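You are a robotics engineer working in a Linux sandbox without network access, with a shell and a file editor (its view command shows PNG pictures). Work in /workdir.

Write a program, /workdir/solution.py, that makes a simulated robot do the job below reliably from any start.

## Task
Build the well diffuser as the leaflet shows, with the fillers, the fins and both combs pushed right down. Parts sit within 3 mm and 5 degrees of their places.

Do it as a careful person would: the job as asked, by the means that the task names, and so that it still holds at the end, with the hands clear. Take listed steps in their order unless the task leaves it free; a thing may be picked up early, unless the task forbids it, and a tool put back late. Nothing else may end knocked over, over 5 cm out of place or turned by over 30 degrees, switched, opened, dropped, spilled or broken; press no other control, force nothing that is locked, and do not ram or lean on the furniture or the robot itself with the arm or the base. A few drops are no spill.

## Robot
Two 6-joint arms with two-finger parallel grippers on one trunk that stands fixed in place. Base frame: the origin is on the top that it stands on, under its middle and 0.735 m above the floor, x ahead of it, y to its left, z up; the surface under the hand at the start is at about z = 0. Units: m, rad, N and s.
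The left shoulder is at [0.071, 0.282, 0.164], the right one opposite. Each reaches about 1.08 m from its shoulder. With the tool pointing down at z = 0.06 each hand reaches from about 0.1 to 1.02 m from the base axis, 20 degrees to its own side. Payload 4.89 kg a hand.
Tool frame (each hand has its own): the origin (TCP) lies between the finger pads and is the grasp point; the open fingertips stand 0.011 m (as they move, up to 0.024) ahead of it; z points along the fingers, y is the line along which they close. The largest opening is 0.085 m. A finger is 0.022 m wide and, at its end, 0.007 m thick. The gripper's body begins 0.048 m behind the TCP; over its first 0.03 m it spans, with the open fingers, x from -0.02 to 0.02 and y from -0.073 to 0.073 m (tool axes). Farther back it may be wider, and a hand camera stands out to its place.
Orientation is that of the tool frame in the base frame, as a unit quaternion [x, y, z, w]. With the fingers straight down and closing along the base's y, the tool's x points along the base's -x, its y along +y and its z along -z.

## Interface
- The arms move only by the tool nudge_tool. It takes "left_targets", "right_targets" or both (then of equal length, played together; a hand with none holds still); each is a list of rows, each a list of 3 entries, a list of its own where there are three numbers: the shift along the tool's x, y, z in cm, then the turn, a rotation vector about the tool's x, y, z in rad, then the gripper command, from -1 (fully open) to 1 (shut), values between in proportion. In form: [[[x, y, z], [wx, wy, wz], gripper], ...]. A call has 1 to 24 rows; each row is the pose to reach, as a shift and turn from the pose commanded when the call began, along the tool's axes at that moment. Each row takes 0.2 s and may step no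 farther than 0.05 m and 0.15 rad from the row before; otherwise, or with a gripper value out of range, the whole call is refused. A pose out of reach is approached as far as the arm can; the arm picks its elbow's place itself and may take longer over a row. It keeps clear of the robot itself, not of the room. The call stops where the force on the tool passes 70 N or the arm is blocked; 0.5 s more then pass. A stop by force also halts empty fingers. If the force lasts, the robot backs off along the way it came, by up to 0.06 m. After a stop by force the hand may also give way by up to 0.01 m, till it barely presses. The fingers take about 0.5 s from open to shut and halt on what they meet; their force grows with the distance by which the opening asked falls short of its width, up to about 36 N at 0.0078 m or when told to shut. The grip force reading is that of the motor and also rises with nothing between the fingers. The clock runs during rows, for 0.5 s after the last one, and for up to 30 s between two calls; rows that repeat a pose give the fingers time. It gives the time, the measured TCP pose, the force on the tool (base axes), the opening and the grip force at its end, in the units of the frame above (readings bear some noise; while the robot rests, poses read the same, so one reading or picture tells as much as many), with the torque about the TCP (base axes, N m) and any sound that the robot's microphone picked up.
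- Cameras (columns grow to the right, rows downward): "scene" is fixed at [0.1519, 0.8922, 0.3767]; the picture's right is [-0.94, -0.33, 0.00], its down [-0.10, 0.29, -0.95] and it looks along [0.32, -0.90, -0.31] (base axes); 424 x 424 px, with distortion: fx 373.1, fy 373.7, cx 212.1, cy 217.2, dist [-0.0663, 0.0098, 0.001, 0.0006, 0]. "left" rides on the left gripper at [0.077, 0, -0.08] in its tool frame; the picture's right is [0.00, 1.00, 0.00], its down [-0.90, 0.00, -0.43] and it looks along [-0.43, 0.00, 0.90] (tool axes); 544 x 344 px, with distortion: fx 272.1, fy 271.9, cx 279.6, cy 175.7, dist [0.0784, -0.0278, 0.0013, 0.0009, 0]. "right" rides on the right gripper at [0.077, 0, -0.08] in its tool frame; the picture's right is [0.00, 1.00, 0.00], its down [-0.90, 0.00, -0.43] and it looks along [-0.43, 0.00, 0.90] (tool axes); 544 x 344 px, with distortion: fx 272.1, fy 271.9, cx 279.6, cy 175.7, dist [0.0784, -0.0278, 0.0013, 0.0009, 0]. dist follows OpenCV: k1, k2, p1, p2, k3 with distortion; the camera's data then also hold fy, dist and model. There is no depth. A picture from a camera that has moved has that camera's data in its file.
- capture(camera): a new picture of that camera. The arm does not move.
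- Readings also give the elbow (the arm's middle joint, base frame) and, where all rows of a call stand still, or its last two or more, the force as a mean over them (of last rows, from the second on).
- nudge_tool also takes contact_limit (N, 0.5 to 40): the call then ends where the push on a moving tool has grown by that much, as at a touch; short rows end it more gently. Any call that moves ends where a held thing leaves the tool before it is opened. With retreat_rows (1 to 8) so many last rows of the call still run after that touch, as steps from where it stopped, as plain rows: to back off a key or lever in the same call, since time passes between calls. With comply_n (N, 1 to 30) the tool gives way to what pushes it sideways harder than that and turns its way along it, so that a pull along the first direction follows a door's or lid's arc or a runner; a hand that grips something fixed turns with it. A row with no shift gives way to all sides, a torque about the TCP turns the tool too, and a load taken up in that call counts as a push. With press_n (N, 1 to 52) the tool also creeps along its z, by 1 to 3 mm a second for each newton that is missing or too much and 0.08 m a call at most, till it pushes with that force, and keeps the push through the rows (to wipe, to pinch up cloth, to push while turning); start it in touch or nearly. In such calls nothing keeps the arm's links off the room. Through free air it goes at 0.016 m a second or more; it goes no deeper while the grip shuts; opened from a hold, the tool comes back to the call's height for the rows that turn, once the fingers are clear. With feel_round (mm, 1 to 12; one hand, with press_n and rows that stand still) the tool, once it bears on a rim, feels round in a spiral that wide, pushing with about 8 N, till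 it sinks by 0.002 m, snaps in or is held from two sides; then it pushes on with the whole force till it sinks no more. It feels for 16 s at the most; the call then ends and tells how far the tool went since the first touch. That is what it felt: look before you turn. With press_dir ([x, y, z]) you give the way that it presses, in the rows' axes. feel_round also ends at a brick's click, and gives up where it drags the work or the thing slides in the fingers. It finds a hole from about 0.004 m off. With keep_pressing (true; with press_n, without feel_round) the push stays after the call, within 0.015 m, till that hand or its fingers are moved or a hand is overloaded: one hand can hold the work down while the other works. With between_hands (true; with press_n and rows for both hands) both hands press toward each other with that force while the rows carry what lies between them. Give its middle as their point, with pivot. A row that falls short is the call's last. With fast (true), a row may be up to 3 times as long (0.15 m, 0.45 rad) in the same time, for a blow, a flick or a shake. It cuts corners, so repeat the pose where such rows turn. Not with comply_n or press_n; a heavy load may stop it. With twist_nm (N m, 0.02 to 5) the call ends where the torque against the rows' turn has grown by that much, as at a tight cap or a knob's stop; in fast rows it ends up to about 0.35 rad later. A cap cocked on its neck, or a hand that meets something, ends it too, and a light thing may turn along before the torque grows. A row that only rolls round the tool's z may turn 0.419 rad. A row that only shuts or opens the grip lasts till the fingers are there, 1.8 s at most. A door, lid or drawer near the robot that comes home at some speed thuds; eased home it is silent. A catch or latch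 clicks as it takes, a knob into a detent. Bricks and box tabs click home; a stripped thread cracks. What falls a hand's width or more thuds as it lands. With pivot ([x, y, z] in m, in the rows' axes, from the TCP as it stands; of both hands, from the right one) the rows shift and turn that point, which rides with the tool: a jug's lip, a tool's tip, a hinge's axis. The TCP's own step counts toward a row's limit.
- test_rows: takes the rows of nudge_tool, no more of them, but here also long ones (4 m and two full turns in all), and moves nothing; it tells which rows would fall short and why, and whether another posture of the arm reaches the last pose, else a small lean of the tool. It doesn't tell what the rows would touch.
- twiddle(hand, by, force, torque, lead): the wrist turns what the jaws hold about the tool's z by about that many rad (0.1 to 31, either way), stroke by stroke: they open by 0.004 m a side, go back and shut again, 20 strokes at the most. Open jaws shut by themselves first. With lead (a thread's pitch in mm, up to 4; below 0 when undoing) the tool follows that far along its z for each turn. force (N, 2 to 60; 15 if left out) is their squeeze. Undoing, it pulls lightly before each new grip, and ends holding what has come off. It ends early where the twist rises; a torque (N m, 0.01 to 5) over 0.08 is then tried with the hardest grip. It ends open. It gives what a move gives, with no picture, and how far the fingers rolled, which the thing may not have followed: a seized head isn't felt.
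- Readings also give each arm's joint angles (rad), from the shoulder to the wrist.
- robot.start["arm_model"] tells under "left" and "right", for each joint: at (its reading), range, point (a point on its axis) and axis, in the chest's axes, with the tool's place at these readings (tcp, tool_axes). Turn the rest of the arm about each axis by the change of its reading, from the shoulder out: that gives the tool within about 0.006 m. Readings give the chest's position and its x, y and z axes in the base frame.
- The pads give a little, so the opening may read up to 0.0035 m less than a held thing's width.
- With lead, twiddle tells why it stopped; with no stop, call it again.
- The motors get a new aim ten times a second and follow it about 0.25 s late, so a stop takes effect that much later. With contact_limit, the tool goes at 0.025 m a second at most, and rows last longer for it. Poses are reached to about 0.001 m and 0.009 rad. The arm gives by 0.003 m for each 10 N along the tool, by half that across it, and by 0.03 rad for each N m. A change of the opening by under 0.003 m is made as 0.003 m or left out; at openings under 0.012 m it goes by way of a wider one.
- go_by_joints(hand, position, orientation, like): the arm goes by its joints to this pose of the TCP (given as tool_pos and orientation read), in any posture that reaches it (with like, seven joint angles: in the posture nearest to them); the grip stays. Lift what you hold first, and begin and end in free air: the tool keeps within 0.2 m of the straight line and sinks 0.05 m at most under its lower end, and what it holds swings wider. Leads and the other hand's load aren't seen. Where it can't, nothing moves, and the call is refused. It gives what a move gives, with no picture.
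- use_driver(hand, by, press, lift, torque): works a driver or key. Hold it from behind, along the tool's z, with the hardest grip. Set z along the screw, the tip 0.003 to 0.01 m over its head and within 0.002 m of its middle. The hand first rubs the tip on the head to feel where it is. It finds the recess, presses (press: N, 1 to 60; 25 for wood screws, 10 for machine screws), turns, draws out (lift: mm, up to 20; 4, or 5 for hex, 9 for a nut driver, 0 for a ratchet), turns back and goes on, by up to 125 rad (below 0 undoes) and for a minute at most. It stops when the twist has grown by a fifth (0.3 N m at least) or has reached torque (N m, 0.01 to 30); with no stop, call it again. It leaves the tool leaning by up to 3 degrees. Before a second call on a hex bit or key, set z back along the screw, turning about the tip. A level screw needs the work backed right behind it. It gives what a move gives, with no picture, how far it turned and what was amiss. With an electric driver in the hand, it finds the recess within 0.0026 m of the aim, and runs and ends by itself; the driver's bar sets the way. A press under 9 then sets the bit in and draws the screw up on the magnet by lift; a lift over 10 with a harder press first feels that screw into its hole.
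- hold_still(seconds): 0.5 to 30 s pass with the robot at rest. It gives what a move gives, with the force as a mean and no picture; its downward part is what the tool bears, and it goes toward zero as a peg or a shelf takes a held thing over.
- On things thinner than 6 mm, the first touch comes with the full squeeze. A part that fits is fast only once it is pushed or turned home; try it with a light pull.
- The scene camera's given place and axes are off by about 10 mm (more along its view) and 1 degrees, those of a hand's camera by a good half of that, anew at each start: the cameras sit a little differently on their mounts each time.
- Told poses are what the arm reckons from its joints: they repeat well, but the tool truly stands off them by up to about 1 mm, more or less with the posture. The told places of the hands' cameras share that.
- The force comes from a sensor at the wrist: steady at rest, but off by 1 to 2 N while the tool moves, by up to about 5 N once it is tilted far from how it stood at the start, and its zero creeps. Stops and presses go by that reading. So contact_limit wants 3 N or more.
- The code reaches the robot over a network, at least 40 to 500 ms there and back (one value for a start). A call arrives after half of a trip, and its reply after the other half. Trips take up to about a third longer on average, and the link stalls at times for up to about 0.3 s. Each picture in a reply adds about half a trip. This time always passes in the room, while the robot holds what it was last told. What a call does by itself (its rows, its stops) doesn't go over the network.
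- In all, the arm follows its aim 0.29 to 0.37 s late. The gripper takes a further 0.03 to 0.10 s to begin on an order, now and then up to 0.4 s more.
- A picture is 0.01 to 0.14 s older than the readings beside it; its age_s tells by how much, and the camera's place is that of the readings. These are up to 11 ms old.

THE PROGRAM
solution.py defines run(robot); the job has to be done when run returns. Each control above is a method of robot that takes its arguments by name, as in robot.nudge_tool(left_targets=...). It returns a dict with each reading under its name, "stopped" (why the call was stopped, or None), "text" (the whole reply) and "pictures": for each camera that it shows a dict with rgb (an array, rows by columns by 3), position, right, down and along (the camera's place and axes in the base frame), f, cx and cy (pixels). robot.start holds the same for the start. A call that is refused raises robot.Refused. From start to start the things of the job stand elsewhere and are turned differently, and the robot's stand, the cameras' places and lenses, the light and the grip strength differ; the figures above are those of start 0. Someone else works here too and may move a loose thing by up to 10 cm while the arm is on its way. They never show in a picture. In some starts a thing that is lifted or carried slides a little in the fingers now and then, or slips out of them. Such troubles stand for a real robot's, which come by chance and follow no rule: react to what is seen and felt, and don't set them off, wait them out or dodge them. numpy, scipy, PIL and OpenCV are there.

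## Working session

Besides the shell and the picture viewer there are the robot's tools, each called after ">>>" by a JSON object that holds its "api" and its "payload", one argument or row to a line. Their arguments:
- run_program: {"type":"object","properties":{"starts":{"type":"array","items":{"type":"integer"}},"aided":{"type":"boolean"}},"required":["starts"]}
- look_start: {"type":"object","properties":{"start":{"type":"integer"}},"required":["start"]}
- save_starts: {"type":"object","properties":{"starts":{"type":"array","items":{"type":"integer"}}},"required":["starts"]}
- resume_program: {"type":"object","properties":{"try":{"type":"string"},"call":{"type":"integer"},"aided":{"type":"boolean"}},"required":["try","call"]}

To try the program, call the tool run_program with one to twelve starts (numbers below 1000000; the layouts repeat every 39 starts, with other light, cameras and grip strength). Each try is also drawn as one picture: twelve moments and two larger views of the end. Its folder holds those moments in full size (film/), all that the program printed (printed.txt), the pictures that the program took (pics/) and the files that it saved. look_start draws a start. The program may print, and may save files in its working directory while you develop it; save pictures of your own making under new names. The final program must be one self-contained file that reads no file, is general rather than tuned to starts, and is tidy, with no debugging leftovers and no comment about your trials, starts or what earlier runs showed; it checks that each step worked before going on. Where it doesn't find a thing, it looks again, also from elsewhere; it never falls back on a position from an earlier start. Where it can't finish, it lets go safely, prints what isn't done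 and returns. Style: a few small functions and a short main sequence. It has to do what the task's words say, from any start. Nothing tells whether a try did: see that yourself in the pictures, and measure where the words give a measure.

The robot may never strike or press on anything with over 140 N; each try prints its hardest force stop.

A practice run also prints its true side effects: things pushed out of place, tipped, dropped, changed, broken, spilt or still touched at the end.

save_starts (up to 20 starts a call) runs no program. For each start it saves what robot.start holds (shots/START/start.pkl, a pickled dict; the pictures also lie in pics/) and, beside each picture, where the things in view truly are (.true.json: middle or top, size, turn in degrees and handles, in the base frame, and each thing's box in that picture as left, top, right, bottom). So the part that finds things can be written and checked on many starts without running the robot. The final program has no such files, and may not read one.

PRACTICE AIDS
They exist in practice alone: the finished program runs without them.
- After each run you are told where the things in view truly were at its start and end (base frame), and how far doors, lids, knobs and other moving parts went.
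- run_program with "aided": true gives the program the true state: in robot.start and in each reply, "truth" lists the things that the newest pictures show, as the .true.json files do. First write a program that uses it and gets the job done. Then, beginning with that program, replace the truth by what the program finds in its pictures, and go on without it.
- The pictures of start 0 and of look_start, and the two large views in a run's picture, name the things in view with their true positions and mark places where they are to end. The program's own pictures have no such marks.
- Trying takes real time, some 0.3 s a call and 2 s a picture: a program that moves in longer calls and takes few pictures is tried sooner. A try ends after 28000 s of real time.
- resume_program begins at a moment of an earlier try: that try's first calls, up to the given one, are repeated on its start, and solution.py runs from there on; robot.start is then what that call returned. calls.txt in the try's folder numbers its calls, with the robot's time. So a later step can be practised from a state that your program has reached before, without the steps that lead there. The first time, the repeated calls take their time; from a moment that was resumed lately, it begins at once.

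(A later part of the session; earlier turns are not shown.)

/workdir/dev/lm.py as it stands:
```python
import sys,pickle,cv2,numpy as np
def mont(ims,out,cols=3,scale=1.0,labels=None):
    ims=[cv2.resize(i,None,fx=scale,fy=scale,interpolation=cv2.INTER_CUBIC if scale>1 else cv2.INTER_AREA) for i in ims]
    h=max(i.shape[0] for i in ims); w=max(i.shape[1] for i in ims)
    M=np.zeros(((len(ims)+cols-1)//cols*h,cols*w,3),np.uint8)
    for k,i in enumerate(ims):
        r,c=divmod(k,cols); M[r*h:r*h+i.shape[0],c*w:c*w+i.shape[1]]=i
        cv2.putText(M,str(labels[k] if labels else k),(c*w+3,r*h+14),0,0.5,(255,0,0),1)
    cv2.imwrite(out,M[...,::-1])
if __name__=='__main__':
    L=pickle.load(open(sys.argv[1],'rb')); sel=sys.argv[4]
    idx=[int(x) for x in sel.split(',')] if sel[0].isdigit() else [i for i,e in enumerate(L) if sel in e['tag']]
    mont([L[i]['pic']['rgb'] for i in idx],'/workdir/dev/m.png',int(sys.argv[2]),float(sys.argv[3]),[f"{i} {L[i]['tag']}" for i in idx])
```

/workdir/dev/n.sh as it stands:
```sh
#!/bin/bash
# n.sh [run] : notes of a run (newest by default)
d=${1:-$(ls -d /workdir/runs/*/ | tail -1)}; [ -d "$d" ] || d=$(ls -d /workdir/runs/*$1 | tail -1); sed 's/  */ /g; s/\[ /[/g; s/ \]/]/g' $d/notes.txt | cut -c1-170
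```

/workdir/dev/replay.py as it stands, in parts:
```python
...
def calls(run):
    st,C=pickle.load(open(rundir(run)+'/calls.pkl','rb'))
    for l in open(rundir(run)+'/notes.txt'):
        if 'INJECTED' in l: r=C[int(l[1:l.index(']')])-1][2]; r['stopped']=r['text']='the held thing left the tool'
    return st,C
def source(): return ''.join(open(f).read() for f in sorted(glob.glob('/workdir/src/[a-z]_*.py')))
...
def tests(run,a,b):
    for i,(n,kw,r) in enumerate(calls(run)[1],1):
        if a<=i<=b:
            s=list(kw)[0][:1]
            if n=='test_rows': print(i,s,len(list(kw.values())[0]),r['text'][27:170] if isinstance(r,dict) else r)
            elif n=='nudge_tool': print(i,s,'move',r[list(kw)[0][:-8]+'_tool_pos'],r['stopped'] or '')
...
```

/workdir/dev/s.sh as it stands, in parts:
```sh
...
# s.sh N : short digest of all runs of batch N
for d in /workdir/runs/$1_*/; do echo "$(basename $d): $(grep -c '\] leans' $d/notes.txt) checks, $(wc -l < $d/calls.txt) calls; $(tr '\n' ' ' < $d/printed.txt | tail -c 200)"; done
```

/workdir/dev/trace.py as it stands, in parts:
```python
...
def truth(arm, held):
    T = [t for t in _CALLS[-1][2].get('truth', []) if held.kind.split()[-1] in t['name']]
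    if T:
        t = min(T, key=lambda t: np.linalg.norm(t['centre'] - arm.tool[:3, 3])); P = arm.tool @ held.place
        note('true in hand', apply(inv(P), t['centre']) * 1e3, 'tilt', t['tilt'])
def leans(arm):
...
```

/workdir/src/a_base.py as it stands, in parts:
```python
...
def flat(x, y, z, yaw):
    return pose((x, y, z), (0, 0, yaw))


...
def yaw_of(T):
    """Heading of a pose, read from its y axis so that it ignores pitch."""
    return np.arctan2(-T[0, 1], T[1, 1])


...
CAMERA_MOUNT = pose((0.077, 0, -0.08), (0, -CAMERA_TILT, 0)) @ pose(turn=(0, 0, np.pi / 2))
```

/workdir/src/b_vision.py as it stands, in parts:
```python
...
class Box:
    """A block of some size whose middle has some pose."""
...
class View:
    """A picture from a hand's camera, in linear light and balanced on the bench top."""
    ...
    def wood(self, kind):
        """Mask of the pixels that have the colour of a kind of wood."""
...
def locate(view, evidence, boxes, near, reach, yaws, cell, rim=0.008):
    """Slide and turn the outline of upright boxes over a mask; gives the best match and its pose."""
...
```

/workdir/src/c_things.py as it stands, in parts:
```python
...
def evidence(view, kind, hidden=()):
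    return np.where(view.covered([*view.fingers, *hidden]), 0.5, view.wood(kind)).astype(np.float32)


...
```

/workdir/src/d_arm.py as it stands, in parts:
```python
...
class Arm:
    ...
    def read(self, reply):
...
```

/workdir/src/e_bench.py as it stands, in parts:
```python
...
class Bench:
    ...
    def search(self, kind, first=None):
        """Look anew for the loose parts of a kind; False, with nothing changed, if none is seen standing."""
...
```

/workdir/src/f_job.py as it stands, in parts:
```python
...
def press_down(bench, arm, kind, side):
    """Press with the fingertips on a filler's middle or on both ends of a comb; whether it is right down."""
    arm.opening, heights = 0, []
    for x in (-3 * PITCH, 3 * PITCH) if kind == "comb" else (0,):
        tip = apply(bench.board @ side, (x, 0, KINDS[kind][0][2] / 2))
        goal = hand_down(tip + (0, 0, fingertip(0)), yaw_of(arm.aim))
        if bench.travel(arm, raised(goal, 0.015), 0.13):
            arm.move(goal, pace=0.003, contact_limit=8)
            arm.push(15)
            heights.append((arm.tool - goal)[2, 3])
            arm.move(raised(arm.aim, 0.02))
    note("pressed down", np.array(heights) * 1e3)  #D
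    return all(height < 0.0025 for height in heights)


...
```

>>> {"api": "run_program", "payload": {
  "starts": [1,2,4,8,15,22,26],
  "aided": true
}}

```text
start 1: the program ran to its end; ended at 934 s after 591 calls; force stops 0; side effects: none; picture: runs/034_start1/film.png
truly, at the start (base frame, m): grooved backboard middle [0.351, 0.08, 0.016], turned -79.0 degrees; low well filler middle [0.158, 0.006, 0.012], turned -37.0 degrees; low well filler middle [0.104, -0.106, 0.012], turned -120.0 degrees; middling well filler middle [0.188, -0.215, 0.018], turned -91.0 degrees; middling well filler middle [0.409, -0.137, 0.018], turned 81.0 degrees; high well filler middle [0.462, -0.214, 0.024], turned -74.0 degrees; plywood fin middle [0.331, 0.491, 0.045], turned -25.0 degrees; plywood fin middle [0.319, 0.466, 0.045], turned -25.0 degrees; plywood fin middle [0.308, 0.44, 0.045], turned -25.0 degrees; plywood fin middle [0.296, 0.415, 0.045], turned -25.0 degrees; plywood fin middle [0.284, 0.389, 0.045], turned -25.0 degrees; plywood fin middle [0.272, 0.364, 0.045], turned -25.0 degrees; plywood fin middle [0.26, 0.339, 0.045], turned -25.0 degrees; plywood fin middle [0.249, 0.313, 0.045], turned -25.0 degrees; walnut comb middle [0.387, -0.31, 0.04], turned -10.0 degrees; walnut comb middle [0.381, -0.346, 0.04], turned -10.0 degrees
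truly, at the end (base frame, m): grooved backboard middle [0.349, 0.081, 0.016], turned -79.0 degrees; low well filler middle [0.368, -0.02, 0.03], turned 101.0 degrees; low well filler middle [0.331, 0.181, 0.03], turned -79.0 degrees; middling well filler middle [0.343, 0.114, 0.036], turned -79.0 degrees; middling well filler middle [0.356, 0.047, 0.036], turned 101.0 degrees; high well filler middle [0.349, 0.081, 0.042], turned -79.0 degrees; plywood fin middle [0.328, 0.197, 0.045], turned 11.0 degrees; plywood fin middle [0.334, 0.164, 0.045], turned 11.0 degrees; plywood fin middle [0.34, 0.131, 0.045], turned 11.0 degrees; plywood fin middle [0.347, 0.097, 0.045], turned 11.0 degrees; plywood fin middle [0.353, 0.064, 0.045], turned 11.0 degrees; plywood fin middle [0.359, 0.03, 0.045], turned 11.0 degrees; plywood fin middle [0.365, -0.003, 0.045], turned 11.0 degrees; plywood fin middle [0.372, -0.037, 0.045], turned -169.0 degrees; walnut comb middle [0.402, 0.09, 0.05], turned 101.0 degrees; walnut comb middle [0.297, 0.07, 0.05], turned 101.0 degrees

start 2: the program ran to its end; ended at 1072 s after 716 calls; force stops 0; side effects: none; picture: runs/034_start2/film.png
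truly, at the start (base frame, m): grooved backboard middle [0.25, 0.112, 0.016], turned -179.0 degrees; low well filler middle [0.132, -0.062, 0.012], turned 156.0 degrees; low well filler middle [0.105, -0.174, 0.012], turned -119.0 degrees; middling well filler middle [0.253, -0.093, 0.018], turned 10.0 degrees; high well filler middle [0.357, -0.216, 0.024], turned -92.0 degrees; plywood fin middle [0.261, 0.452, 0.045], turned -24.0 degrees; plywood fin middle [0.25, 0.426, 0.045], turned -24.0 degrees; plywood fin middle [0.239, 0.401, 0.045], turned -24.0 degrees; plywood fin middle [0.227, 0.375, 0.045], turned -24.0 degrees; plywood fin middle [0.216, 0.35, 0.045], turned -24.0 degrees; plywood fin middle [0.205, 0.324, 0.045], turned -24.0 degrees; plywood fin middle [0.194, 0.298, 0.045], turned -24.0 degrees; plywood fin middle [0.182, 0.273, 0.045], turned -24.0 degrees; walnut comb middle [0.342, -0.321, 0.04], turned -3.0 degrees; walnut comb middle [0.341, -0.357, 0.04], turned -3.0 degrees; leaflet middle [0.556, 0.0, 0.133], turned -99.0 degrees
truly, at the end (base frame, m): grooved backboard middle [0.251, 0.112, 0.016], turned -179.0 degrees; low well filler middle [0.148, 0.11, 0.03], turned -179.0 degrees; low well filler middle [0.353, 0.113, 0.03], turned -180.0 degrees; middling well filler middle [0.284, 0.112, 0.036], turned 0.0 degrees; middling well filler middle [0.217, 0.111, 0.036], turned 1.0 degrees; high well filler middle [0.25, 0.111, 0.042], turned 1.0 degrees; plywood fin middle [0.37, 0.113, 0.045], turned 91.0 degrees; plywood fin middle [0.336, 0.113, 0.045], turned 91.0 degrees; plywood fin middle [0.302, 0.112, 0.045], turned 91.0 degrees; plywood fin middle [0.268, 0.112, 0.045], turned 91.0 degrees; plywood fin middle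 [0.234, 0.111, 0.045], turned 91.0 degrees; plywood fin middle [0.2, 0.111, 0.045], turned 91.0 degrees; plywood fin middle [0.166, 0.11, 0.045], turned 91.0 degrees; plywood fin middle [0.132, 0.11, 0.045], turned -89.0 degrees; walnut comb middle [0.251, 0.057, 0.05], turned 1.0 degrees; walnut comb middle [0.25, 0.165, 0.05], turned -179.0 degrees

start 4: the program ran to its end; ended at 962 s after 638 calls; force stops 0; side effects: none; picture: runs/034_start4/film.png
truly, at the start (base frame, m): grooved backboard middle [0.214, 0.017, 0.016], turned -168.0 degrees; low well filler middle [0.099, -0.13, 0.012], turned -85.0 degrees; middling well filler middle [0.012, -0.281, 0.018], turned 101.0 degrees; middling well filler middle [0.347, -0.198, 0.018], turned 72.0 degrees; high well filler middle [0.316, -0.318, 0.024], turned -97.0 degrees; plywood fin middle [0.332, 0.414, 0.045], turned -4.0 degrees; plywood fin middle [0.33, 0.386, 0.045], turned -4.0 degrees; plywood fin middle [0.328, 0.358, 0.045], turned -4.0 degrees; plywood fin middle [0.326, 0.331, 0.045], turned -4.0 degrees; plywood fin middle [0.324, 0.303, 0.045], turned -4.0 degrees; plywood fin middle [0.322, 0.275, 0.045], turned -4.0 degrees; plywood fin middle [0.32, 0.247, 0.045], turned -4.0 degrees; plywood fin middle [0.318, 0.219, 0.045], turned -4.0 degrees; walnut comb middle [0.364, -0.398, 0.04], turned -13.0 degrees; walnut comb middle [0.356, -0.433, 0.04], turned -13.0 degrees; leaflet middle [0.55, -0.078, 0.133], turned -98.0 degrees
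truly, at the end (base frame, m): grooved backboard middle [0.214, 0.019, 0.016], turned -168.0 degrees; low well filler middle [0.314, 0.04, 0.03], turned -169.0 degrees; middling well filler middle [0.247, 0.026, 0.036], turned -169.0 degrees; high well filler middle [0.213, 0.019, 0.042], turned 11.0 degrees; plywood fin middle [0.33, 0.043, 0.045], turned -79.0 degrees; plywood fin middle [0.297, 0.036, 0.045], turned -78.0 degrees; plywood fin middle [0.264, 0.029, 0.045], turned -79.0 degrees; plywood fin middle [0.23, 0.023, 0.045], turned -78.0 degrees; plywood fin middle [0.197, 0.016, 0.045], turned -79.0 degrees; plywood fin middle [0.164, 0.009, 0.045], turned -78.0 degrees; plywood fin middle [0.13, 0.002, 0.045], turned -78.0 degrees; plywood fin middle [0.097, -0.004, 0.045], turned -78.0 degrees; walnut comb middle [0.224, -0.034, 0.05], turned 11.0 degrees; walnut comb middle [0.203, 0.072, 0.05], turned 11.0 degrees; maple sample middle [0.24, -0.794, 0.008], turned -101.0 degrees; leaflet middle [0.453, -1.045, 0.133], turned -96.0 degrees

start 8: the program ran to its end; ended at 850 s after 622 calls; force stops 0; side effects: none; picture: runs/034_start8/film.png
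truly, at the start (base frame, m): grooved backboard middle [0.296, 0.033, 0.016], turned 171.0 degrees; low well filler middle [0.131, -0.132, 0.012], turned 106.0 degrees; middling well filler middle [0.112, -0.287, 0.018], turned -102.0 degrees; middling well filler middle [0.406, -0.141, 0.018], turned 133.0 degrees; high well filler middle [0.402, -0.286, 0.024], turned -108.0 degrees; plywood fin middle [0.32, 0.413, 0.045], turned -14.0 degrees; plywood fin middle [0.314, 0.385, 0.045], turned -14.0 degrees; plywood fin middle [0.307, 0.358, 0.045], turned -14.0 degrees; plywood fin middle [0.3, 0.331, 0.045], turned -14.0 degrees; plywood fin middle [0.294, 0.304, 0.045], turned -14.0 degrees; plywood fin middle [0.287, 0.277, 0.045], turned -14.0 degrees; plywood fin middle [0.281, 0.249, 0.045], turned -14.0 degrees; plywood fin middle [0.274, 0.222, 0.045], turned -14.0 degrees; walnut comb middle [0.324, -0.378, 0.04], turned 3.0 degrees; walnut comb middle [0.325, -0.414, 0.04], turned 3.0 degrees; leaflet middle [0.594, 0.012, 0.133], turned -94.0 degrees
truly, at the end (base frame, m): grooved backboard middle [0.296, 0.035, 0.016], turned 171.0 degrees; low well filler middle [0.397, 0.019, 0.03], turned -8.0 degrees; low well filler middle [0.195, 0.049, 0.03], turned -8.0 degrees; middling well filler middle [0.262, 0.039, 0.036], turned 172.0 degrees; middling well filler middle [0.329, 0.029, 0.036], turned 172.0 degrees; high well filler middle [0.296, 0.034, 0.042], turned -8.0 degrees; plywood fin middle [0.178, 0.053, 0.045], turned -98.0 degrees; plywood fin middle [0.212, 0.048, 0.045], turned -98.0 degrees; plywood fin middle [0.246, 0.043, 0.045], turned -98.0 degrees; plywood fin middle [0.279, 0.038, 0.045], turned -98.0 degrees; plywood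 fin middle [0.313, 0.033, 0.045], turned -98.0 degrees; plywood fin middle [0.346, 0.027, 0.045], turned -98.0 degrees; plywood fin middle [0.38, 0.022, 0.045], turned -98.0 degrees; plywood fin middle [0.414, 0.017, 0.045], turned -98.0 degrees; walnut comb middle [0.304, 0.088, 0.05], turned 172.0 degrees; walnut comb middle [0.288, -0.019, 0.05], turned 171.0 degrees

start 15: the program ran to its end; ended at 1030 s after 632 calls; force stops 0; side effects: none; picture: runs/034_start15/film.png
truly, at the start (base frame, m): grooved backboard middle [0.257, 0.029, 0.016], turned 161.0 degrees; low well filler middle [0.159, -0.159, 0.012], turned -117.0 degrees; low well filler middle [0.168, -0.247, 0.012], turned -84.0 degrees; middling well filler middle [0.191, -0.353, 0.018], turned -130.0 degrees; middling well filler middle [0.396, -0.155, 0.018], turned -109.0 degrees; high well filler middle [0.424, -0.279, 0.024], turned -84.0 degrees; plywood fin middle [0.29, 0.388, 0.045], turned 12.0 degrees; plywood fin middle [0.296, 0.361, 0.045], turned 12.0 degrees; plywood fin middle [0.301, 0.333, 0.045], turned 12.0 degrees; plywood fin middle [0.307, 0.306, 0.045], turned 12.0 degrees; plywood fin middle [0.313, 0.278, 0.045], turned 12.0 degrees; plywood fin middle [0.318, 0.251, 0.045], turned 12.0 degrees; plywood fin middle [0.324, 0.224, 0.045], turned 12.0 degrees; plywood fin middle [0.33, 0.196, 0.045], turned 12.0 degrees; walnut comb middle [0.387, -0.419, 0.04], turned -14.0 degrees; walnut comb middle [0.378, -0.454, 0.04], turned -14.0 degrees
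truly, at the end (base frame, m): grooved backboard middle [0.259, 0.031, 0.016], turned 160.0 degrees; low well filler middle [0.355, -0.004, 0.03], turned -20.0 degrees; low well filler middle [0.163, 0.065, 0.03], turned -20.0 degrees; middling well filler middle [0.227, 0.042, 0.036], turned 160.0 degrees; middling well filler middle [0.291, 0.019, 0.036], turned -20.0 degrees; high well filler middle [0.259, 0.031, 0.042], turned -20.0 degrees; plywood fin middle [0.147, 0.071, 0.045], turned 70.0 degrees; plywood fin middle [0.179, 0.06, 0.045], turned -110.0 degrees; plywood fin middle [0.211, 0.048, 0.045], turned -110.0 degrees; plywood fin middle [0.243, 0.037, 0.045], turned -110.0 degrees; plywood fin middle [0.275, 0.025, 0.045], turned -110.0 degrees; plywood fin middle [0.307, 0.014, 0.045], turned -110.0 degrees; plywood fin middle [0.339, 0.002, 0.045], turned -110.0 degrees; plywood fin middle [0.371, -0.009, 0.045], turned -110.0 degrees; walnut comb middle [0.278, 0.081, 0.05], turned -20.0 degrees; walnut comb middle [0.24, -0.02, 0.05], turned -20.0 degrees

start 22: the program ran to its end; ended at 1093 s after 739 calls; force stops 0; side effects: none; picture: runs/034_start22/film.png
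truly, at the start (base frame, m): grooved backboard middle [0.347, 0.075, 0.016], turned -88.0 degrees; low well filler middle [0.212, 0.078, 0.012], turned 2.0 degrees; low well filler middle [0.146, -0.099, 0.012], turned -103.0 degrees; middling well filler middle [0.316, -0.227, 0.018], turned -82.0 degrees; middling well filler middle [0.381, -0.121, 0.018], turned -92.0 degrees; high well filler middle [0.456, -0.176, 0.024], turned -94.0 degrees; plywood fin middle [0.338, 0.513, 0.045], turned 12.0 degrees; plywood fin middle [0.344, 0.486, 0.045], turned 12.0 degrees; plywood fin middle [0.35, 0.459, 0.045], turned 12.0 degrees; plywood fin middle [0.355, 0.431, 0.045], turned 12.0 degrees; plywood fin middle [0.361, 0.404, 0.045], turned 12.0 degrees; plywood fin middle [0.367, 0.376, 0.045], turned 12.0 degrees; plywood fin middle [0.372, 0.349, 0.045], turned 12.0 degrees; plywood fin middle [0.378, 0.322, 0.045], turned 12.0 degrees; walnut comb middle [0.215, -0.3, 0.04], turned -10.0 degrees; walnut comb middle [0.209, -0.335, 0.04], turned -10.0 degrees
truly, at the end (base frame, m): grooved backboard middle [0.346, 0.075, 0.016], turned -87.0 degrees; low well filler middle [0.351, -0.027, 0.03], turned 93.0 degrees; low well filler middle [0.341, 0.177, 0.03], turned -87.0 degrees; middling well filler middle [0.344, 0.109, 0.036], turned -87.0 degrees; middling well filler middle [0.347, 0.041, 0.036], turned -87.0 degrees; high well filler middle [0.346, 0.074, 0.042], turned -87.0 degrees; plywood fin middle [0.34, 0.193, 0.045], turned 3.0 degrees; plywood fin middle [0.342, 0.159, 0.045], turned 3.0 degrees; plywood fin middle [0.343, 0.125, 0.045], turned 3.0 degrees; plywood fin middle [0.345, 0.092, 0.045], turned 3.0 degrees; plywood fin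 middle [0.346, 0.058, 0.045], turned 3.0 degrees; plywood fin middle [0.348, 0.024, 0.045], turned 3.0 degrees; plywood fin middle [0.35, -0.01, 0.045], turned 3.0 degrees; plywood fin middle [0.351, -0.044, 0.045], turned 3.0 degrees; walnut comb middle [0.4, 0.077, 0.05], turned 93.0 degrees; walnut comb middle [0.291, 0.072, 0.05], turned -87.0 degrees

start 26: the program ran to its end; ended at 934 s after 620 calls; force stops 0; side effects: none; picture: runs/034_start26/film.png
truly, at the start (base frame, m): grooved backboard middle [0.226, -0.005, 0.016], turned 4.0 degrees; low well filler middle [-0.002, -0.143, 0.012], turned -79.0 degrees; middling well filler middle [0.1, -0.276, 0.018], turned -110.0 degrees; middling well filler middle [0.348, -0.157, 0.018], turned 6.0 degrees; plywood fin middle [0.287, 0.45, 0.045], turned 14.0 degrees; plywood fin middle [0.294, 0.423, 0.045], turned 14.0 degrees; plywood fin middle [0.301, 0.396, 0.045], turned 14.0 degrees; plywood fin middle [0.308, 0.369, 0.045], turned 14.0 degrees; plywood fin middle [0.315, 0.342, 0.045], turned 14.0 degrees; plywood fin middle [0.321, 0.314, 0.045], turned 14.0 degrees; plywood fin middle [0.328, 0.287, 0.045], turned 14.0 degrees; plywood fin middle [0.335, 0.26, 0.045], turned 14.0 degrees; walnut comb middle [0.328, -0.346, 0.04], turned -7.0 degrees; walnut comb middle [0.324, -0.382, 0.04], turned -7.0 degrees; leaflet middle [0.517, 0.004, 0.133], turned -96.0 degrees; slotted fin holder middle [0.311, 0.355, 0.013], turned -76.0 degrees
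truly, at the end (base frame, m): grooved backboard middle [0.226, -0.006, 0.016], turned 4.0 degrees; low well filler middle [0.328, 0.0, 0.03], turned 3.0 degrees; middling well filler middle [0.26, -0.005, 0.036], turned 3.0 degrees; middling well filler middle [0.192, -0.009, 0.036], turned 3.0 degrees; high well filler middle [0.226, -0.006, 0.042], turned 4.0 degrees; plywood fin middle [0.345, 0.001, 0.045], turned -87.0 degrees; plywood fin middle [0.311, -0.001, 0.045], turned 93.0 degrees; plywood fin middle [0.277, -0.003, 0.045], turned -87.0 degrees; plywood fin middle [0.243, -0.005, 0.045], turned -87.0 degrees; plywood fin middle [0.209, -0.007, 0.045], turned -87.0 degrees; plywood fin middle [0.175, -0.009, 0.045], turned -87.0 degrees; plywood fin middle [0.141, -0.011, 0.045], turned -87.0 degrees; plywood fin middle [0.107, -0.013, 0.045], turned -87.0 degrees; walnut comb middle [0.229, -0.06, 0.05], turned -177.0 degrees; walnut comb middle [0.223, 0.048, 0.05], turned -177.0 degrees; four-inch tile block middle [0.398, 0.748, 0.051], turned -89.0 degrees
```

```bash
cd /workdir/dev; cat > g.py <<'E'
"""g.py batch : margins and anomalies"""
import sys,glob,re,numpy as np
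np.set_printoptions(precision=2,suppress=True,linewidth=200)
def nums(s): return [float(x) for x in re.findall(r'-?\d+\.?\d*(?:e-?\d+)?',s[s.index(']')+1:])]
for d in sorted(sum([glob.glob(f'/workdir/runs/{b}_*') for b in sys.argv[1:]],[])):
    L=[re.sub(' +',' ',l.strip()) for l in open(d+'/notes.txt')]
    G=lambda w:[nums(l) for l in L if l.split('] ',1)[-1].startswith(w)]
    ends=[n[0] for n in G('ends')]; seat=np.abs(G('seated')); hand=[n for a,l in zip(L,L[1:]) if 'held' in l and 'true in hand' in a for n in [nums(a)]]
    board=[n[0] for n in G('board ') if len(n)>1]
    print(d.split('/')[-1],'takes',len(G('==')),'ends>=%.2f'%min(ends,default=9),'seat',seat.max(0) if len(seat) else '','board>=%.2f'%min(board,default=9),'inhand',np.abs(hand).max(0)[:3] if hand else '',
      'arms',''.join(l.split(' at ')[0].split()[-1][0] for l in L if '==' in l),open(d+'/printed.txt').read().strip()[-150:])
    for l in L:
        if re.search('move ended|felt|fed False|pinch False|DROPPED|TEXT|REFUSED|stray [0-9]|INJ|drag',l) or ('ends' in l and nums(l)[0]<0.5) or ('pressed down' in l and max(nums(l),default=9)>1.5): print('    ',l[:140])
E
python3 g.py 034; python3 g.py 033 | grep -A3 -E "start(19|20|24|32|35)"
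```

```text
034_start1 takes 15 ends>=0.66 seat [0.88 0.74 0.91] board>=0.59 inhand [1.6  0.95 0.39] arms lrrrrllllllllrr 
     [170] felt False off [ 0.5 0.7 -1.5] [-0.5 -0.8 2.5]
     [517] felt False off [ 0.178 -0.016 -0.557] [1.8 1.4 4.5]
034_start15 takes 15 ends>=0.66 seat [0.92 0.99 1.3 ] board>=0.75 inhand [1.1  0.6  0.64] arms rrrlrllllllllrr 
     [608] felt False off [4.6 0.1 0. ] [ 0.3 -0.6 0.3]
034_start2 takes 17 ends>=0.36 seat [0.93 1.4  1.3 ] board>=0.72 inhand [2.   0.71 1.  ] arms rrrlrllllllllllrr 
     [196] move ended True [0. 0. 0.]
     [197] move ended True [ 0. -0. 0.]
     [198] move ended True [0. 0. 0.]
     [199] move ended True [0. 0. 0.]
     [200] move ended True [0. 0. 0.]
     [202] pinch False [ -1.5 56.3 -76.4] [ 0.4 -0.2 0.5]
     [224] ends 0.357
034_start22 takes 19 ends>=0.36 seat [1.95 3.1  4.6 ] board>=0.60 inhand [2.1  1.2  0.58] arms lrrrrllllllllllllll 
     [536] ends 0.359
     [674] stray 0.796 [ 0.209 -0.335 0.04 ] [-0.001 0.001 1. ]
034_start26 takes 15 ends>=0.58 seat [0.87 1.7  1.4 ] board>=0.72 inhand [1.9  0.96 0.35] arms rrrlrllllllllrr 
034_start4 takes 16 ends>=0.69 seat [0.74 1.1  0.89] board>=0.57 inhand [1.   0.59 0.65] arms rrrrlrllllllllrr 
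     [74] pinch False [ 0.2 0. -14.9] [ 0.5 -0.3 0.8]
034_start8 takes 16 ends>=0.52 seat [2.1 1.8 1.9] board>=0.69 inhand [1.5  1.   0.72] arms rrrrlrllllllllrr 
033_start19 takes 15 ends>=9.00 seat  board>=0.68 inhand [2.   0.7  0.35] arms rrrrrrrrrrrrrrr 
     [461] felt False off [ 0.3 1.2 -1.1] [-1.2 -5.5 3.2]
033_start2 takes 12 ends>=9.00 seat  board>=0.41 inhand [17.2   0.64  1.  ] arms rrrlrlllllll Not finished: the board does not stay in sight. Still to go in: fin, fin, comb, comb
033_start20 takes 16 ends>=9.00 seat  board>=0.74 inhand [1.4  0.85 0.67] arms rrrrrrllllllllrr 
033_start22 takes 14 ends>=9.00 seat  board>=0.25 inhand [2.2 1.1 0.5] arms lrrrrllllllllr Not finished: a fallen comb was not found. Still to go in: comb, comb
     [428] TEXT stopped in row 6 (right hand): the held thing left the tool; the commanded pose is now the measured one
     [428] DROPPED comb [0.531 0.1 0.184]
--
033_start24 takes 15 ends>=9.00 seat  board>=0.72 inhand [1.7  0.68 0.8 ] arms rrrlrllllllllrr 
033_start26 takes 16 ends>=9.00 seat  board>=0.64 inhand [0.9 1.  1. ] arms rrrlrrllllllllrr Not finished: the comb cannot be carried to the board. Still to go in: comb
033_start32 takes 15 ends>=9.00 seat  board>=0.70 inhand [1.4 1.2 0.6] arms rrrrrllllllllrr 
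     [94] felt False off [ 0.2 0.5 -3. ] [-0.4 -0.2 2.7]
     [139] felt False off [ 0.1 0.9 -3.3] [0.6 0.1 0.6]
     [440] felt False off [ 0.9 -1.1 -0.6] [-0.9 0.4 0.6]
033_start35 takes 15 ends>=9.00 seat  board>=0.58 inhand [1.3  0.95 0.44] arms rrrrrllllllllrr 
033_start4 takes 13 ends>=9.00 seat  board>=0.96 inhand [0.83 0.47 0.64] arms rrrllllllllll Not finished: a middling filler could not be put in. Still to go in: middling filler, high filler, fin, fin, fin, fin, fin, fin, fin, fin, comb, comb
     [182] pinch False [ -0.1 0.4 -10.3] [-0.2 0.1 0.1]
     [271] pinch False [ 0.4 0.2 -9.7] [0. 0.1 0.3]
```

```bash
cd /workdir/dev; ./n.sh 034_start2 | awk -F'[][]' '$2>=188 && $2<=262' | head -24; python3 -c "
from replay import *
C=calls('034_start2')[1]
tests('034_start2',186,203)
t=C[195][2]['text']; print(t[t.index('left hand out'):][:300])
"; echo; ./n.sh 034_start22 | awk -F'[][]' '$2>=480' | grep -v "true in\|push \|stray?" | head -50; ./n.sh 034_start4 | awk -F'[][]' '$2>=60 && $2<=100'
```

```text
[196] move ended True [0. 0. 0.]
[196] part fin 0.762 0.871 [0.2 0.1 2.8] [-1.2 -0.5] -2.93
[196] ends 0.971
[197] move ended True [0. -0. 0.]
[198] move ended True [0. 0. 0.]
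[199] move ended True [0. 0. 0.]
[200] move ended True [0. 0. 0.]
[202] pinch False [-1.5 56.3 -76.4] [0.4 -0.2 0.5]
[208] sighting fin 0.591 1 [0.22 0.363]
[214] == fin left at [0.181 0.273 0.045] grip 0 [-0.046 0. 0.041] 1.22e-16
[224] part fin 0.651 0.685 [0.4 0.2 4.1] [-0.326 -0.513] 2.4
[224] ends 0.357
[228] sighting fin 0.584 1 [0.222 0.362]
[238] == fin left at [0.182 0.272 0.045] grip 0 [-0.02 0. 0.043] 0.247
[245] part fin 0.663 0.9 [0.2 0.1 3.4] [0.77 -0.637] 3.03
[245] ends 0.961
[249] pinch True [-0.559 0.393 0.14] [0.7 0.4 0.3]
[250] gripped 0.0041
[255] board 0.973 outline 5 [-0.461 0.64] -4.35
[255] true in hand [0.214 0.157 -0.253] tilt 0
[258] push 9.2 -> [0.4 0.7 3.8] [0.1 0. 0.1]
[258] rested [1.2 -0.3 -0.] [-1.4 2.7 -0.9] [0.4 0.7 3.8]
[259] board 0.91 outline 3 [0.111 -0.236] 2.2
[259] true in hand [-0.531 0.062 -0.] tilt 0
186 l 16 
187 l 8 
188 l move [0.2263, 0.2582, 0.2094] 
189 l move [0.1946, 0.2658, 0.1759] 
191 l 8 
192 l move [0.2384, 0.155, 0.1755] 
193 l move [0.2081, 0.1367, 0.1756] 
194 l move [0.1627, 0.1928, 0.1755] 
196 l move [0.1693, 0.2105, 0.1754] 
197 l move [0.1702, 0.211, 0.1734] 
198 l move [0.1704, 0.2127, 0.1715] 
199 l move [0.171, 0.2131, 0.1695] 
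200 l move [0.1717, 0.2137, 0.1675] 
201 l move [0.1723, 0.2153, 0.1615] 
202 l move [0.1724, 0.2153, 0.1616] 
203 l move [0.1724, 0.2153, 0.1616] 
left hand out of reach, approached as far as the arm can: row 1 (row 1: joint 6 at its end (1 is at the shoulder); short by 0.008 m and 0.0 rad)
right_tool_pos: [0.3168, -0.8253, 0.4275]
right_orientation: [0.602, 0.799, -0.004, 0.0]
right_ft_force: [-0.8, -0.2, 0.2]
right_torque: [0.02, -0.13, 0.0]

[485] part comb 0.373 0.779 [0.2 0.1 1.2] [-0.9 1.2] 8.63
[494] sighting comb 0.518 1 [0.211 -0.317]
[501] == comb left at [0.215 -0.3 0.04] grip 0 [-0.068 0. 0.036] 1.22e-16
[509] part comb 0.516 0.902 [0.1 0.1 1.1] [0.386 -0.406] -8.84
[509] ends 0.571
[512] pinch True [-0.721 0.581 0.059] [-0.5 -0.3 -0.1]
[513] gripped 0.006
[518] board 0.834 outline 3 [-0.432 -0.265] 1.55
[522] rested [0.032 -0.001 0.171] [4.3 -1.3 2.] [-0.6 -0.7 3.]
[523] board 0.605 outline 11 [-0.026 -0.243] 2.61
[523] held 0.683 change [-0.665 0.357 0.] -1.45e-06
[527] lowered True off [0.445 -0.09 0.176] [0.4 -0.1 -0.5]
[529] pushed False off [0.345 -0.29 -0.224] [1. 0.2 -0.1]
[532] leans []
[532] board 0.762 outline 2 [-0.013 0.014] -0.996
[536] seated 0.0269 [0.64 -0.694]
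[536] ends 0.359
[540] seated 0.435 [-0.265 0.791]
[540] ends 1
[552] pressed down [0.404 0.504]
[559] == comb left at [0.208 -0.335 0.04] grip 0 [-0.068 0. 0.036] 1.22e-16
[567] part comb 0.44 0.844 [0.1 0.1 1.] [0.62 -0.545] -9.66
[571] part comb 0.44 0.794 [0.1 0.1 1.1] [0.782 -0.355] -11.1
[589] sighting comb 0.539 1 [0.209 -0.333]
[598] == comb left at [0.209 -0.333 0.04] grip 0 [0. -0. 0.042] -1.22e-16
[606] part comb 0.141 0.79 [0.2 0.1 1.] [0.6 1.6] -10.5
[625] sighting comb 0.544 1 [0.209 -0.333]
[636] == comb left at [0.209 -0.333 0.04] grip 0 [-0. 0. 0.042] 1.22e-16
[646] part comb 0.395 0.848 [0.3 0.1 1.1] [0.6 1.9] -8.74
[674] cuts [0.4, 0.4]
[674] stray 0.796 [0.209 -0.335 0.04] [-0.001 0.001 1.]
[674] true stray off [0.482 0.006 0.464] tilt 0 mine 0 [0.008, 0.072]
[687] == comb left at [0.209 -0.335 0.04] grip 0 [-0.068 0. 0.036] -1.22e-16
[693] pinch True [0.353 0.18 -0.087] [-0.1 0.5 -0.3]
[694] gripped 0.006
[699] board 0.876 outline 6 [0.123 -0.712] -0.0767
[703] rested [0.101 -0. -0.469] [5.6 2.4 0.7] [-0.7 0.9 2.7]
[704] board 0.742 outline 112 [-0.201 -0.157] -0.87
[704] held 0.873 change [0.003 -0.184 -0.] 4.79e-08
[709] lowered True off [-0.54 -0.032 -0.072] [-0.4 0. -0.9]
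[711] pushed False off [-0.94 -0.332 -0.172] [0.9 0.7 -0.1]
[714] leans []
[714] board 0.904 outline 3 [-0.313 0.809] -2.97
[718] seated -1.95 [1.6 -4.6]
[722] seated 1.12 [-3.1 -0.3]
[722] ends 0.636
[734] pressed down [0.493 0.293]
[62] sighting fin 0.737 1 [0.326 0.316]
[66] == low filler right at [0.097 -0.131 0.012] grip 0 [-0. 0. 0.019] 1.22e-16
[70] part low filler 0.863 0.976 [0.2 0.1 4.7] [1.8 0.6] 4.57
[74] pinch False [0.2 0. -14.9] [0.5 -0.3 0.8]
[79] sighting low filler 0.73 0.93 [0.045 -0.156]
[79] sighting low filler 0.641 0.862 [0.216 -0.243]
[83] == low filler right at [0.048 -0.154 0.012] grip 0 [0. -0. 0.019] -1.22e-16
[87] part low filler 0.84 0.892 [0.3 0.2 4.6] [-0.7 -1.1] 9.45
[89] pinch True [-0.155 0.034 -0.231] [0.4 0.1 0.2]
[90] gripped 0.0283
[95] board 0.995 outline 0 [0.19 -0.101] 0.163
[95] true in hand [0.787 0.196 -0.652] tilt 0
[95] held 0.866 change [-0.6 0.1 -1.3] 3.23
[100] lowered True off [-0.105 0.15 -0.125] [0.6 0.4 0.]
```

```bash
cd /workdir/dev; cat > t27.py <<'E'
from replay import *
ns={'note':lambda *a:None}; exec(source(),ns)
C=calls(sys.argv[1])[1]; wood=sys.argv[2]; ims=[]; idx=[]
for i in map(int,sys.argv[3:]):
    while C[i-1][0]!='capture': i-=1
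    p=list(C[i-1][2]['pictures'].values())[0]; v=ns['View'](p,ns['CAMERA_MOUNT'],0.016)
    m=p['rgb'].copy(); m[v.wood(wood.split(' top')[0])]=(0,0,255); m[v.wood(wood)]=(0,255,0); ims+=[p['rgb'],m]; idx+=[i,i]
mont(ims[::2]+ims[1::2],'m.png',len(ims)//2,1,idx[::2]*2)
E
python3 t27.py 034_start22 "walnut top" 563 589 606; grep -h "sighting comb" ../runs/03[34]*/notes.txt | awk '{print $4}' | sort -n | tr '\n' ' '; echo;  grep -h "sighting fin" ../runs/03[34]*/notes.txt | awk '{print $4}' | sort -n | tr '\n' ' '
```

```text
0.518 0.529 0.531 0.534 0.535 0.539 0.544 0.558 0.577 0.585 0.593 0.595 0.6 0.602 0.614 0.62 0.629 0.657 0.658 0.674 0.708 0.712 
0.584 0.591 0.619 0.62 0.656 0.665 0.667 0.669 0.674 0.688 0.693 0.696 0.696 0.697 0.697 0.697 0.698 0.699 0.699 0.701 0.701 0.708 0.719 0.722 0.723 0.724 0.725 0.726 0.726 0.728 0.73 0.733 0.734 0.736 0.737 0.739 0.739 0.749 0.762 0.773 
```

View /workdir/dev/m.png

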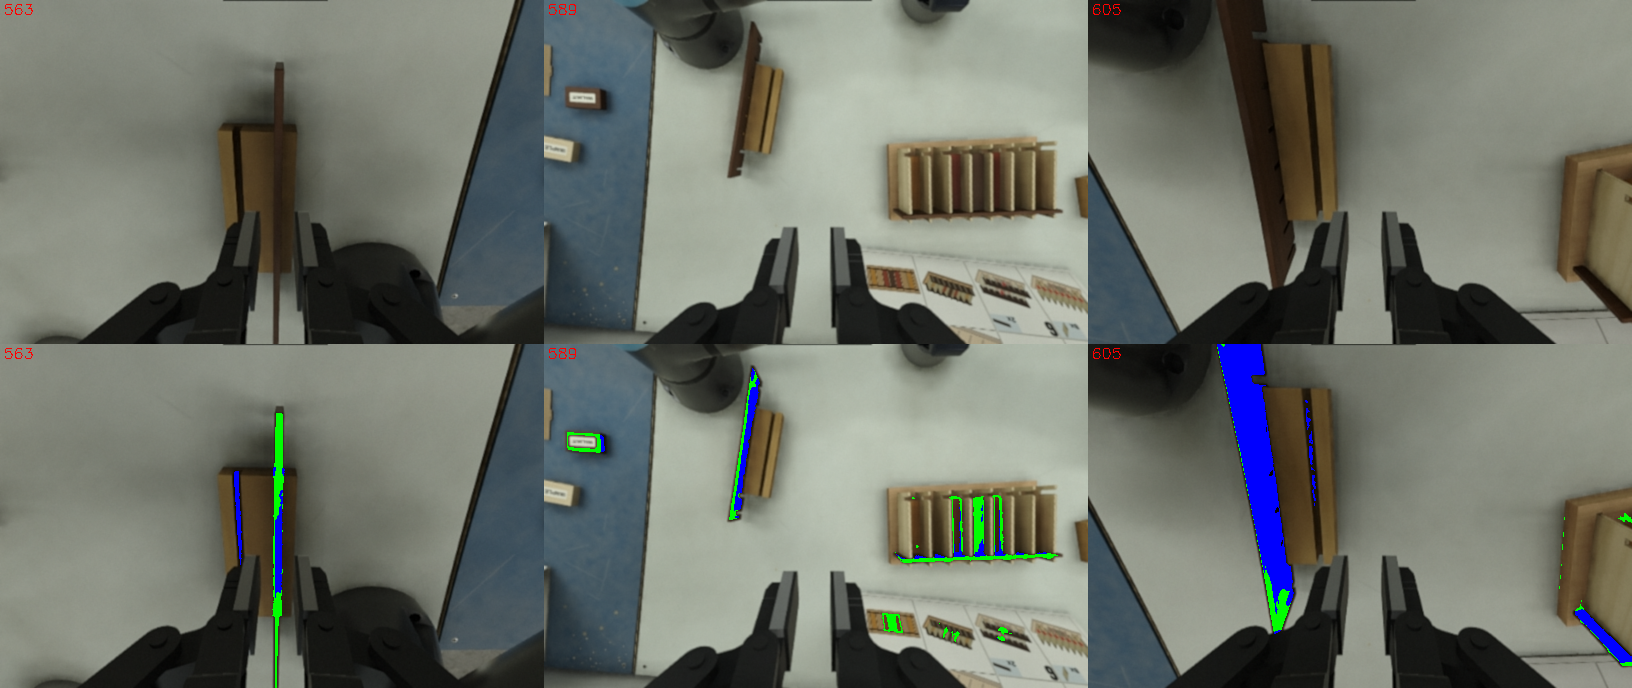

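```bash
cd /workdir/dev; cat > t28.py <<'E'
from replay import *
ns={'note':lambda *a:None}; exec(source(),ns); globals().update({k:v for k,v in ns.items() if k!='run'})
def lp(view, parts, near, reach, yaws, hidden):
    mask = evidence(view, parts[0].wood, hidden)
    score, place = locate(view, mask, parts, near, reach, yaws, 0.002)
    yaws = yaw_of(place) + np.radians(np.arange(-4, 4.1, 1))
    return locate(view, mask, parts, place[:2, 3], 0.006, yaws, 0.001)
old=ns['locate_parts']
runs=sorted(glob.glob('/workdir/runs/02[78]_*')+glob.glob('/workdir/runs/033_*'))+['/workdir/runs/034_start22']
for d in runs[int(sys.argv[1])::2]:
    run=os.path.basename(d); C=calls(run)[1]
    for i,(n,kw,r) in enumerate(C,1):
        if n!='capture': continue
        p=list(r['pictures'].values())[0]
        if p['position'][2]<0.48: continue
        T=[t for t in r['truth'] if t['name']=='walnut comb' and t['centre'][2]<0.045]
        late=i>400
        if late and run!='034_start22': continue
        count=len(T) if late else 2
        v=View(p,CAMERA_MOUNT,0.016); out=[]
        B=[t for t in r['truth'] if 'backboard' in t['name']]
        hidden=[Box((.28,.16,.16),flat(*B[0]['centre'][:2],0,np.radians(B[0]['yaw'])))] if late and B else []
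        for f in (old,lp):
            ns['locate_parts']=f; S=list(ns['sightings'](v,'comb',count,hidden))
            c=np.mean([t['centre'][:2] for t in T],0) if T else np.array([9,9])
            good=[(s,np.linalg.norm(P[:2,3]-c)) for s,P in S if np.linalg.norm(P[:2,3]-c)<0.025]; bad=[s for s,P in S if np.linalg.norm(P[:2,3]-c)>=0.025]
            g=max(good,default=(0,0)); out.append('%.2f (%2.0f mm) false %.2f'%(g[0],g[1]*1e3,max(bad,default=0)))
        if T or max(float(o[-4:]) for o in out)>0.4: print(run,i,len(T),' | '.join(out),flush=True)
E
(python3 t28.py 0 > /tmp/a.txt & python3 t28.py 1 > /tmp/b.txt; wait); cat /tmp/a.txt /tmp/b.txt | cut -d_ -f2- | head -70
```

```text
start0 5 2 0.00 ( 0 mm) false 0.00 | 0.00 ( 0 mm) false 0.00
start0 26 2 0.51 (18 mm) false 0.00 | 0.63 ( 9 mm) false 0.00
start0 44 2 0.70 ( 7 mm) false 0.00 | 0.59 ( 1 mm) false 0.00
start0 49 2 0.00 ( 0 mm) false 0.00 | 0.00 ( 0 mm) false 0.00
start2 5 2 0.00 ( 0 mm) false 0.00 | 0.00 ( 0 mm) false 0.00
start2 26 2 0.60 ( 5 mm) false 0.00 | 0.65 ( 5 mm) false 0.00
start2 47 2 0.00 ( 0 mm) false 0.00 | 0.00 ( 0 mm) false 0.00
start6 6 2 0.00 ( 0 mm) false 0.16 | 0.00 ( 0 mm) false 0.26
start6 27 2 0.66 ( 4 mm) false 0.00 | 0.71 ( 7 mm) false 0.00
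start6 51 2 0.00 ( 0 mm) false 0.00 | 0.00 ( 0 mm) false 0.00
start1 5 2 0.00 ( 0 mm) false 0.19 | 0.00 ( 0 mm) false 0.28
start1 26 2 0.55 ( 3 mm) false 0.00 | 0.58 ( 2 mm) false 0.00
start1 47 2 0.00 ( 0 mm) false 0.00 | 0.00 ( 0 mm) false 0.00
start1 160 2 0.63 ( 4 mm) false 0.00 | 0.66 ( 0 mm) false 0.00
start11 5 2 0.00 ( 0 mm) false 0.00 | 0.00 ( 0 mm) false 0.00
start11 28 2 0.54 (12 mm) false 0.00 | 0.64 (12 mm) false 0.00
start11 49 2 0.00 ( 0 mm) false 0.00 | 0.00 ( 0 mm) false 0.00
start2 5 2 0.00 ( 0 mm) false 0.00 | 0.00 ( 0 mm) false 0.00
start2 26 2 0.58 ( 9 mm) false 0.00 | 0.66 ( 6 mm) false 0.00
start2 47 2 0.00 ( 0 mm) false 0.00 | 0.00 ( 0 mm) false 0.00
start5 5 2 0.00 ( 0 mm) false 0.00 | 0.00 ( 0 mm) false 0.00
start5 26 2 0.63 (10 mm) false 0.00 | 0.69 ( 6 mm) false 0.00
start5 44 2 0.63 (10 mm) false 0.00 | 0.61 ( 8 mm) false 0.00
start5 47 2 0.50 ( 4 mm) false 0.00 | 0.75 ( 8 mm) false 0.00
start5 53 2 0.50 (14 mm) false 0.00 | 0.70 (12 mm) false 0.00
start5 56 2 0.00 ( 0 mm) false 0.00 | 0.00 ( 0 mm) false 0.00
start8 5 2 0.00 ( 0 mm) false 0.00 | 0.00 ( 0 mm) false 0.00
start8 26 2 0.68 ( 6 mm) false 0.00 | 0.70 ( 9 mm) false 0.00
start8 47 2 0.00 ( 0 mm) false 0.00 | 0.00 ( 0 mm) false 0.00
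start8 221 2 0.30 ( 8 mm) false 0.00 | 0.30 (13 mm) false 0.00
start8 226 2 0.00 ( 0 mm) false 0.00 | 0.00 ( 0 mm) false 0.00
start8 231 2 0.66 ( 7 mm) false 0.00 | 0.70 (10 mm) false 0.00
start8 335 2 0.00 ( 0 mm) false 0.00 | 0.00 ( 0 mm) false 0.00
start8 342 2 0.00 ( 0 mm) false 0.00 | 0.00 ( 0 mm) false 0.00
start1 5 2 0.00 ( 0 mm) false 0.19 | 0.00 ( 0 mm) false 0.28
start1 26 2 0.55 ( 3 mm) false 0.00 | 0.57 ( 1 mm) false 0.00
start1 47 2 0.00 ( 0 mm) false 0.00 | 0.00 ( 0 mm) false 0.00
start19 5 2 0.00 ( 0 mm) false 0.00 | 0.00 ( 0 mm) false 0.00
start19 10 2 0.00 ( 0 mm) false 0.00 | 0.00 ( 0 mm) false 0.00
start19 28 2 0.00 ( 0 mm) false 0.00 | 0.00 ( 0 mm) false 0.00
start19 31 2 0.51 ( 8 mm) false 0.00 | 0.54 ( 7 mm) false 0.00
start19 34 2 0.00 ( 0 mm) false 0.00 | 0.00 ( 0 mm) false 0.00
start20 5 2 0.00 ( 0 mm) false 0.00 | 0.00 ( 0 mm) false 0.00
start20 26 2 0.68 ( 9 mm) false 0.00 | 0.71 ( 7 mm) false 0.00
start20 47 2 0.00 ( 0 mm) false 0.00 | 0.00 ( 0 mm) false 0.00
start20 108 2 0.67 ( 5 mm) false 0.00 | 0.63 (15 mm) false 0.00
start20 138 2 0.00 ( 0 mm) false 0.00 | 0.00 ( 0 mm) false 0.00
start24 5 2 0.00 ( 0 mm) false 0.00 | 0.00 ( 0 mm) false 0.00
start24 26 2 0.60 (10 mm) false 0.00 | 0.65 ( 8 mm) false 0.00
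start24 44 2 0.58 ( 8 mm) false 0.00 | 0.58 ( 9 mm) false 0.00
start24 49 2 0.00 ( 0 mm) false 0.00 | 0.00 ( 0 mm) false 0.00
start32 5 2 0.00 ( 0 mm) false 0.00 | 0.00 ( 0 mm) false 0.00
start32 26 2 0.40 (15 mm) false 0.00 | 0.52 (14 mm) false 0.00
start32 44 2 0.58 (18 mm) false 0.00 | 0.56 (11 mm) false 0.00
start32 49 2 0.00 ( 0 mm) false 0.00 | 0.00 ( 0 mm) false 0.00
start4 5 2 0.00 ( 0 mm) false 0.00 | 0.00 ( 0 mm) false 0.00
start4 26 2 0.43 ( 7 mm) false 0.00 | 0.58 ( 9 mm) false 0.00
start4 44 2 0.71 (10 mm) false 0.00 | 0.62 (12 mm) false 0.00
start4 47 2 0.66 (10 mm) false 0.00 | 0.67 (10 mm) false 0.00
start4 52 2 0.31 ( 9 mm) false 0.00 | 0.47 ( 4 mm) false 0.00
start4 57 2 0.40 ( 5 mm) false 0.00 | 0.48 (11 mm) false 0.00
start4 62 2 0.00 ( 0 mm) false 0.00 | 0.00 ( 0 mm) false 0.00
start4 191 2 0.00 ( 0 mm) false 0.00 | 0.00 ( 0 mm) false 0.00
start4 197 2 0.00 ( 0 mm) false 0.00 | 0.00 ( 0 mm) false 0.00
start4 202 2 0.41 (10 mm) false 0.00 | 0.64 ( 9 mm) false 0.00
start4 205 2 0.71 ( 9 mm) false 0.00 | 0.63 (11 mm) false 0.00
start4 208 2 0.63 (10 mm) false 0.00 | 0.69 (11 mm) false 0.00
start4 213 2 0.29 ( 8 mm) false 0.00 | 0.46 ( 4 mm) false 0.00
start4 218 2 0.41 ( 7 mm) false 0.00 | 0.51 (11 mm) false 0.00
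start4 280 2 0.00 ( 0 mm) false 0.00 | 0.00 ( 0 mm) false 0.00
```

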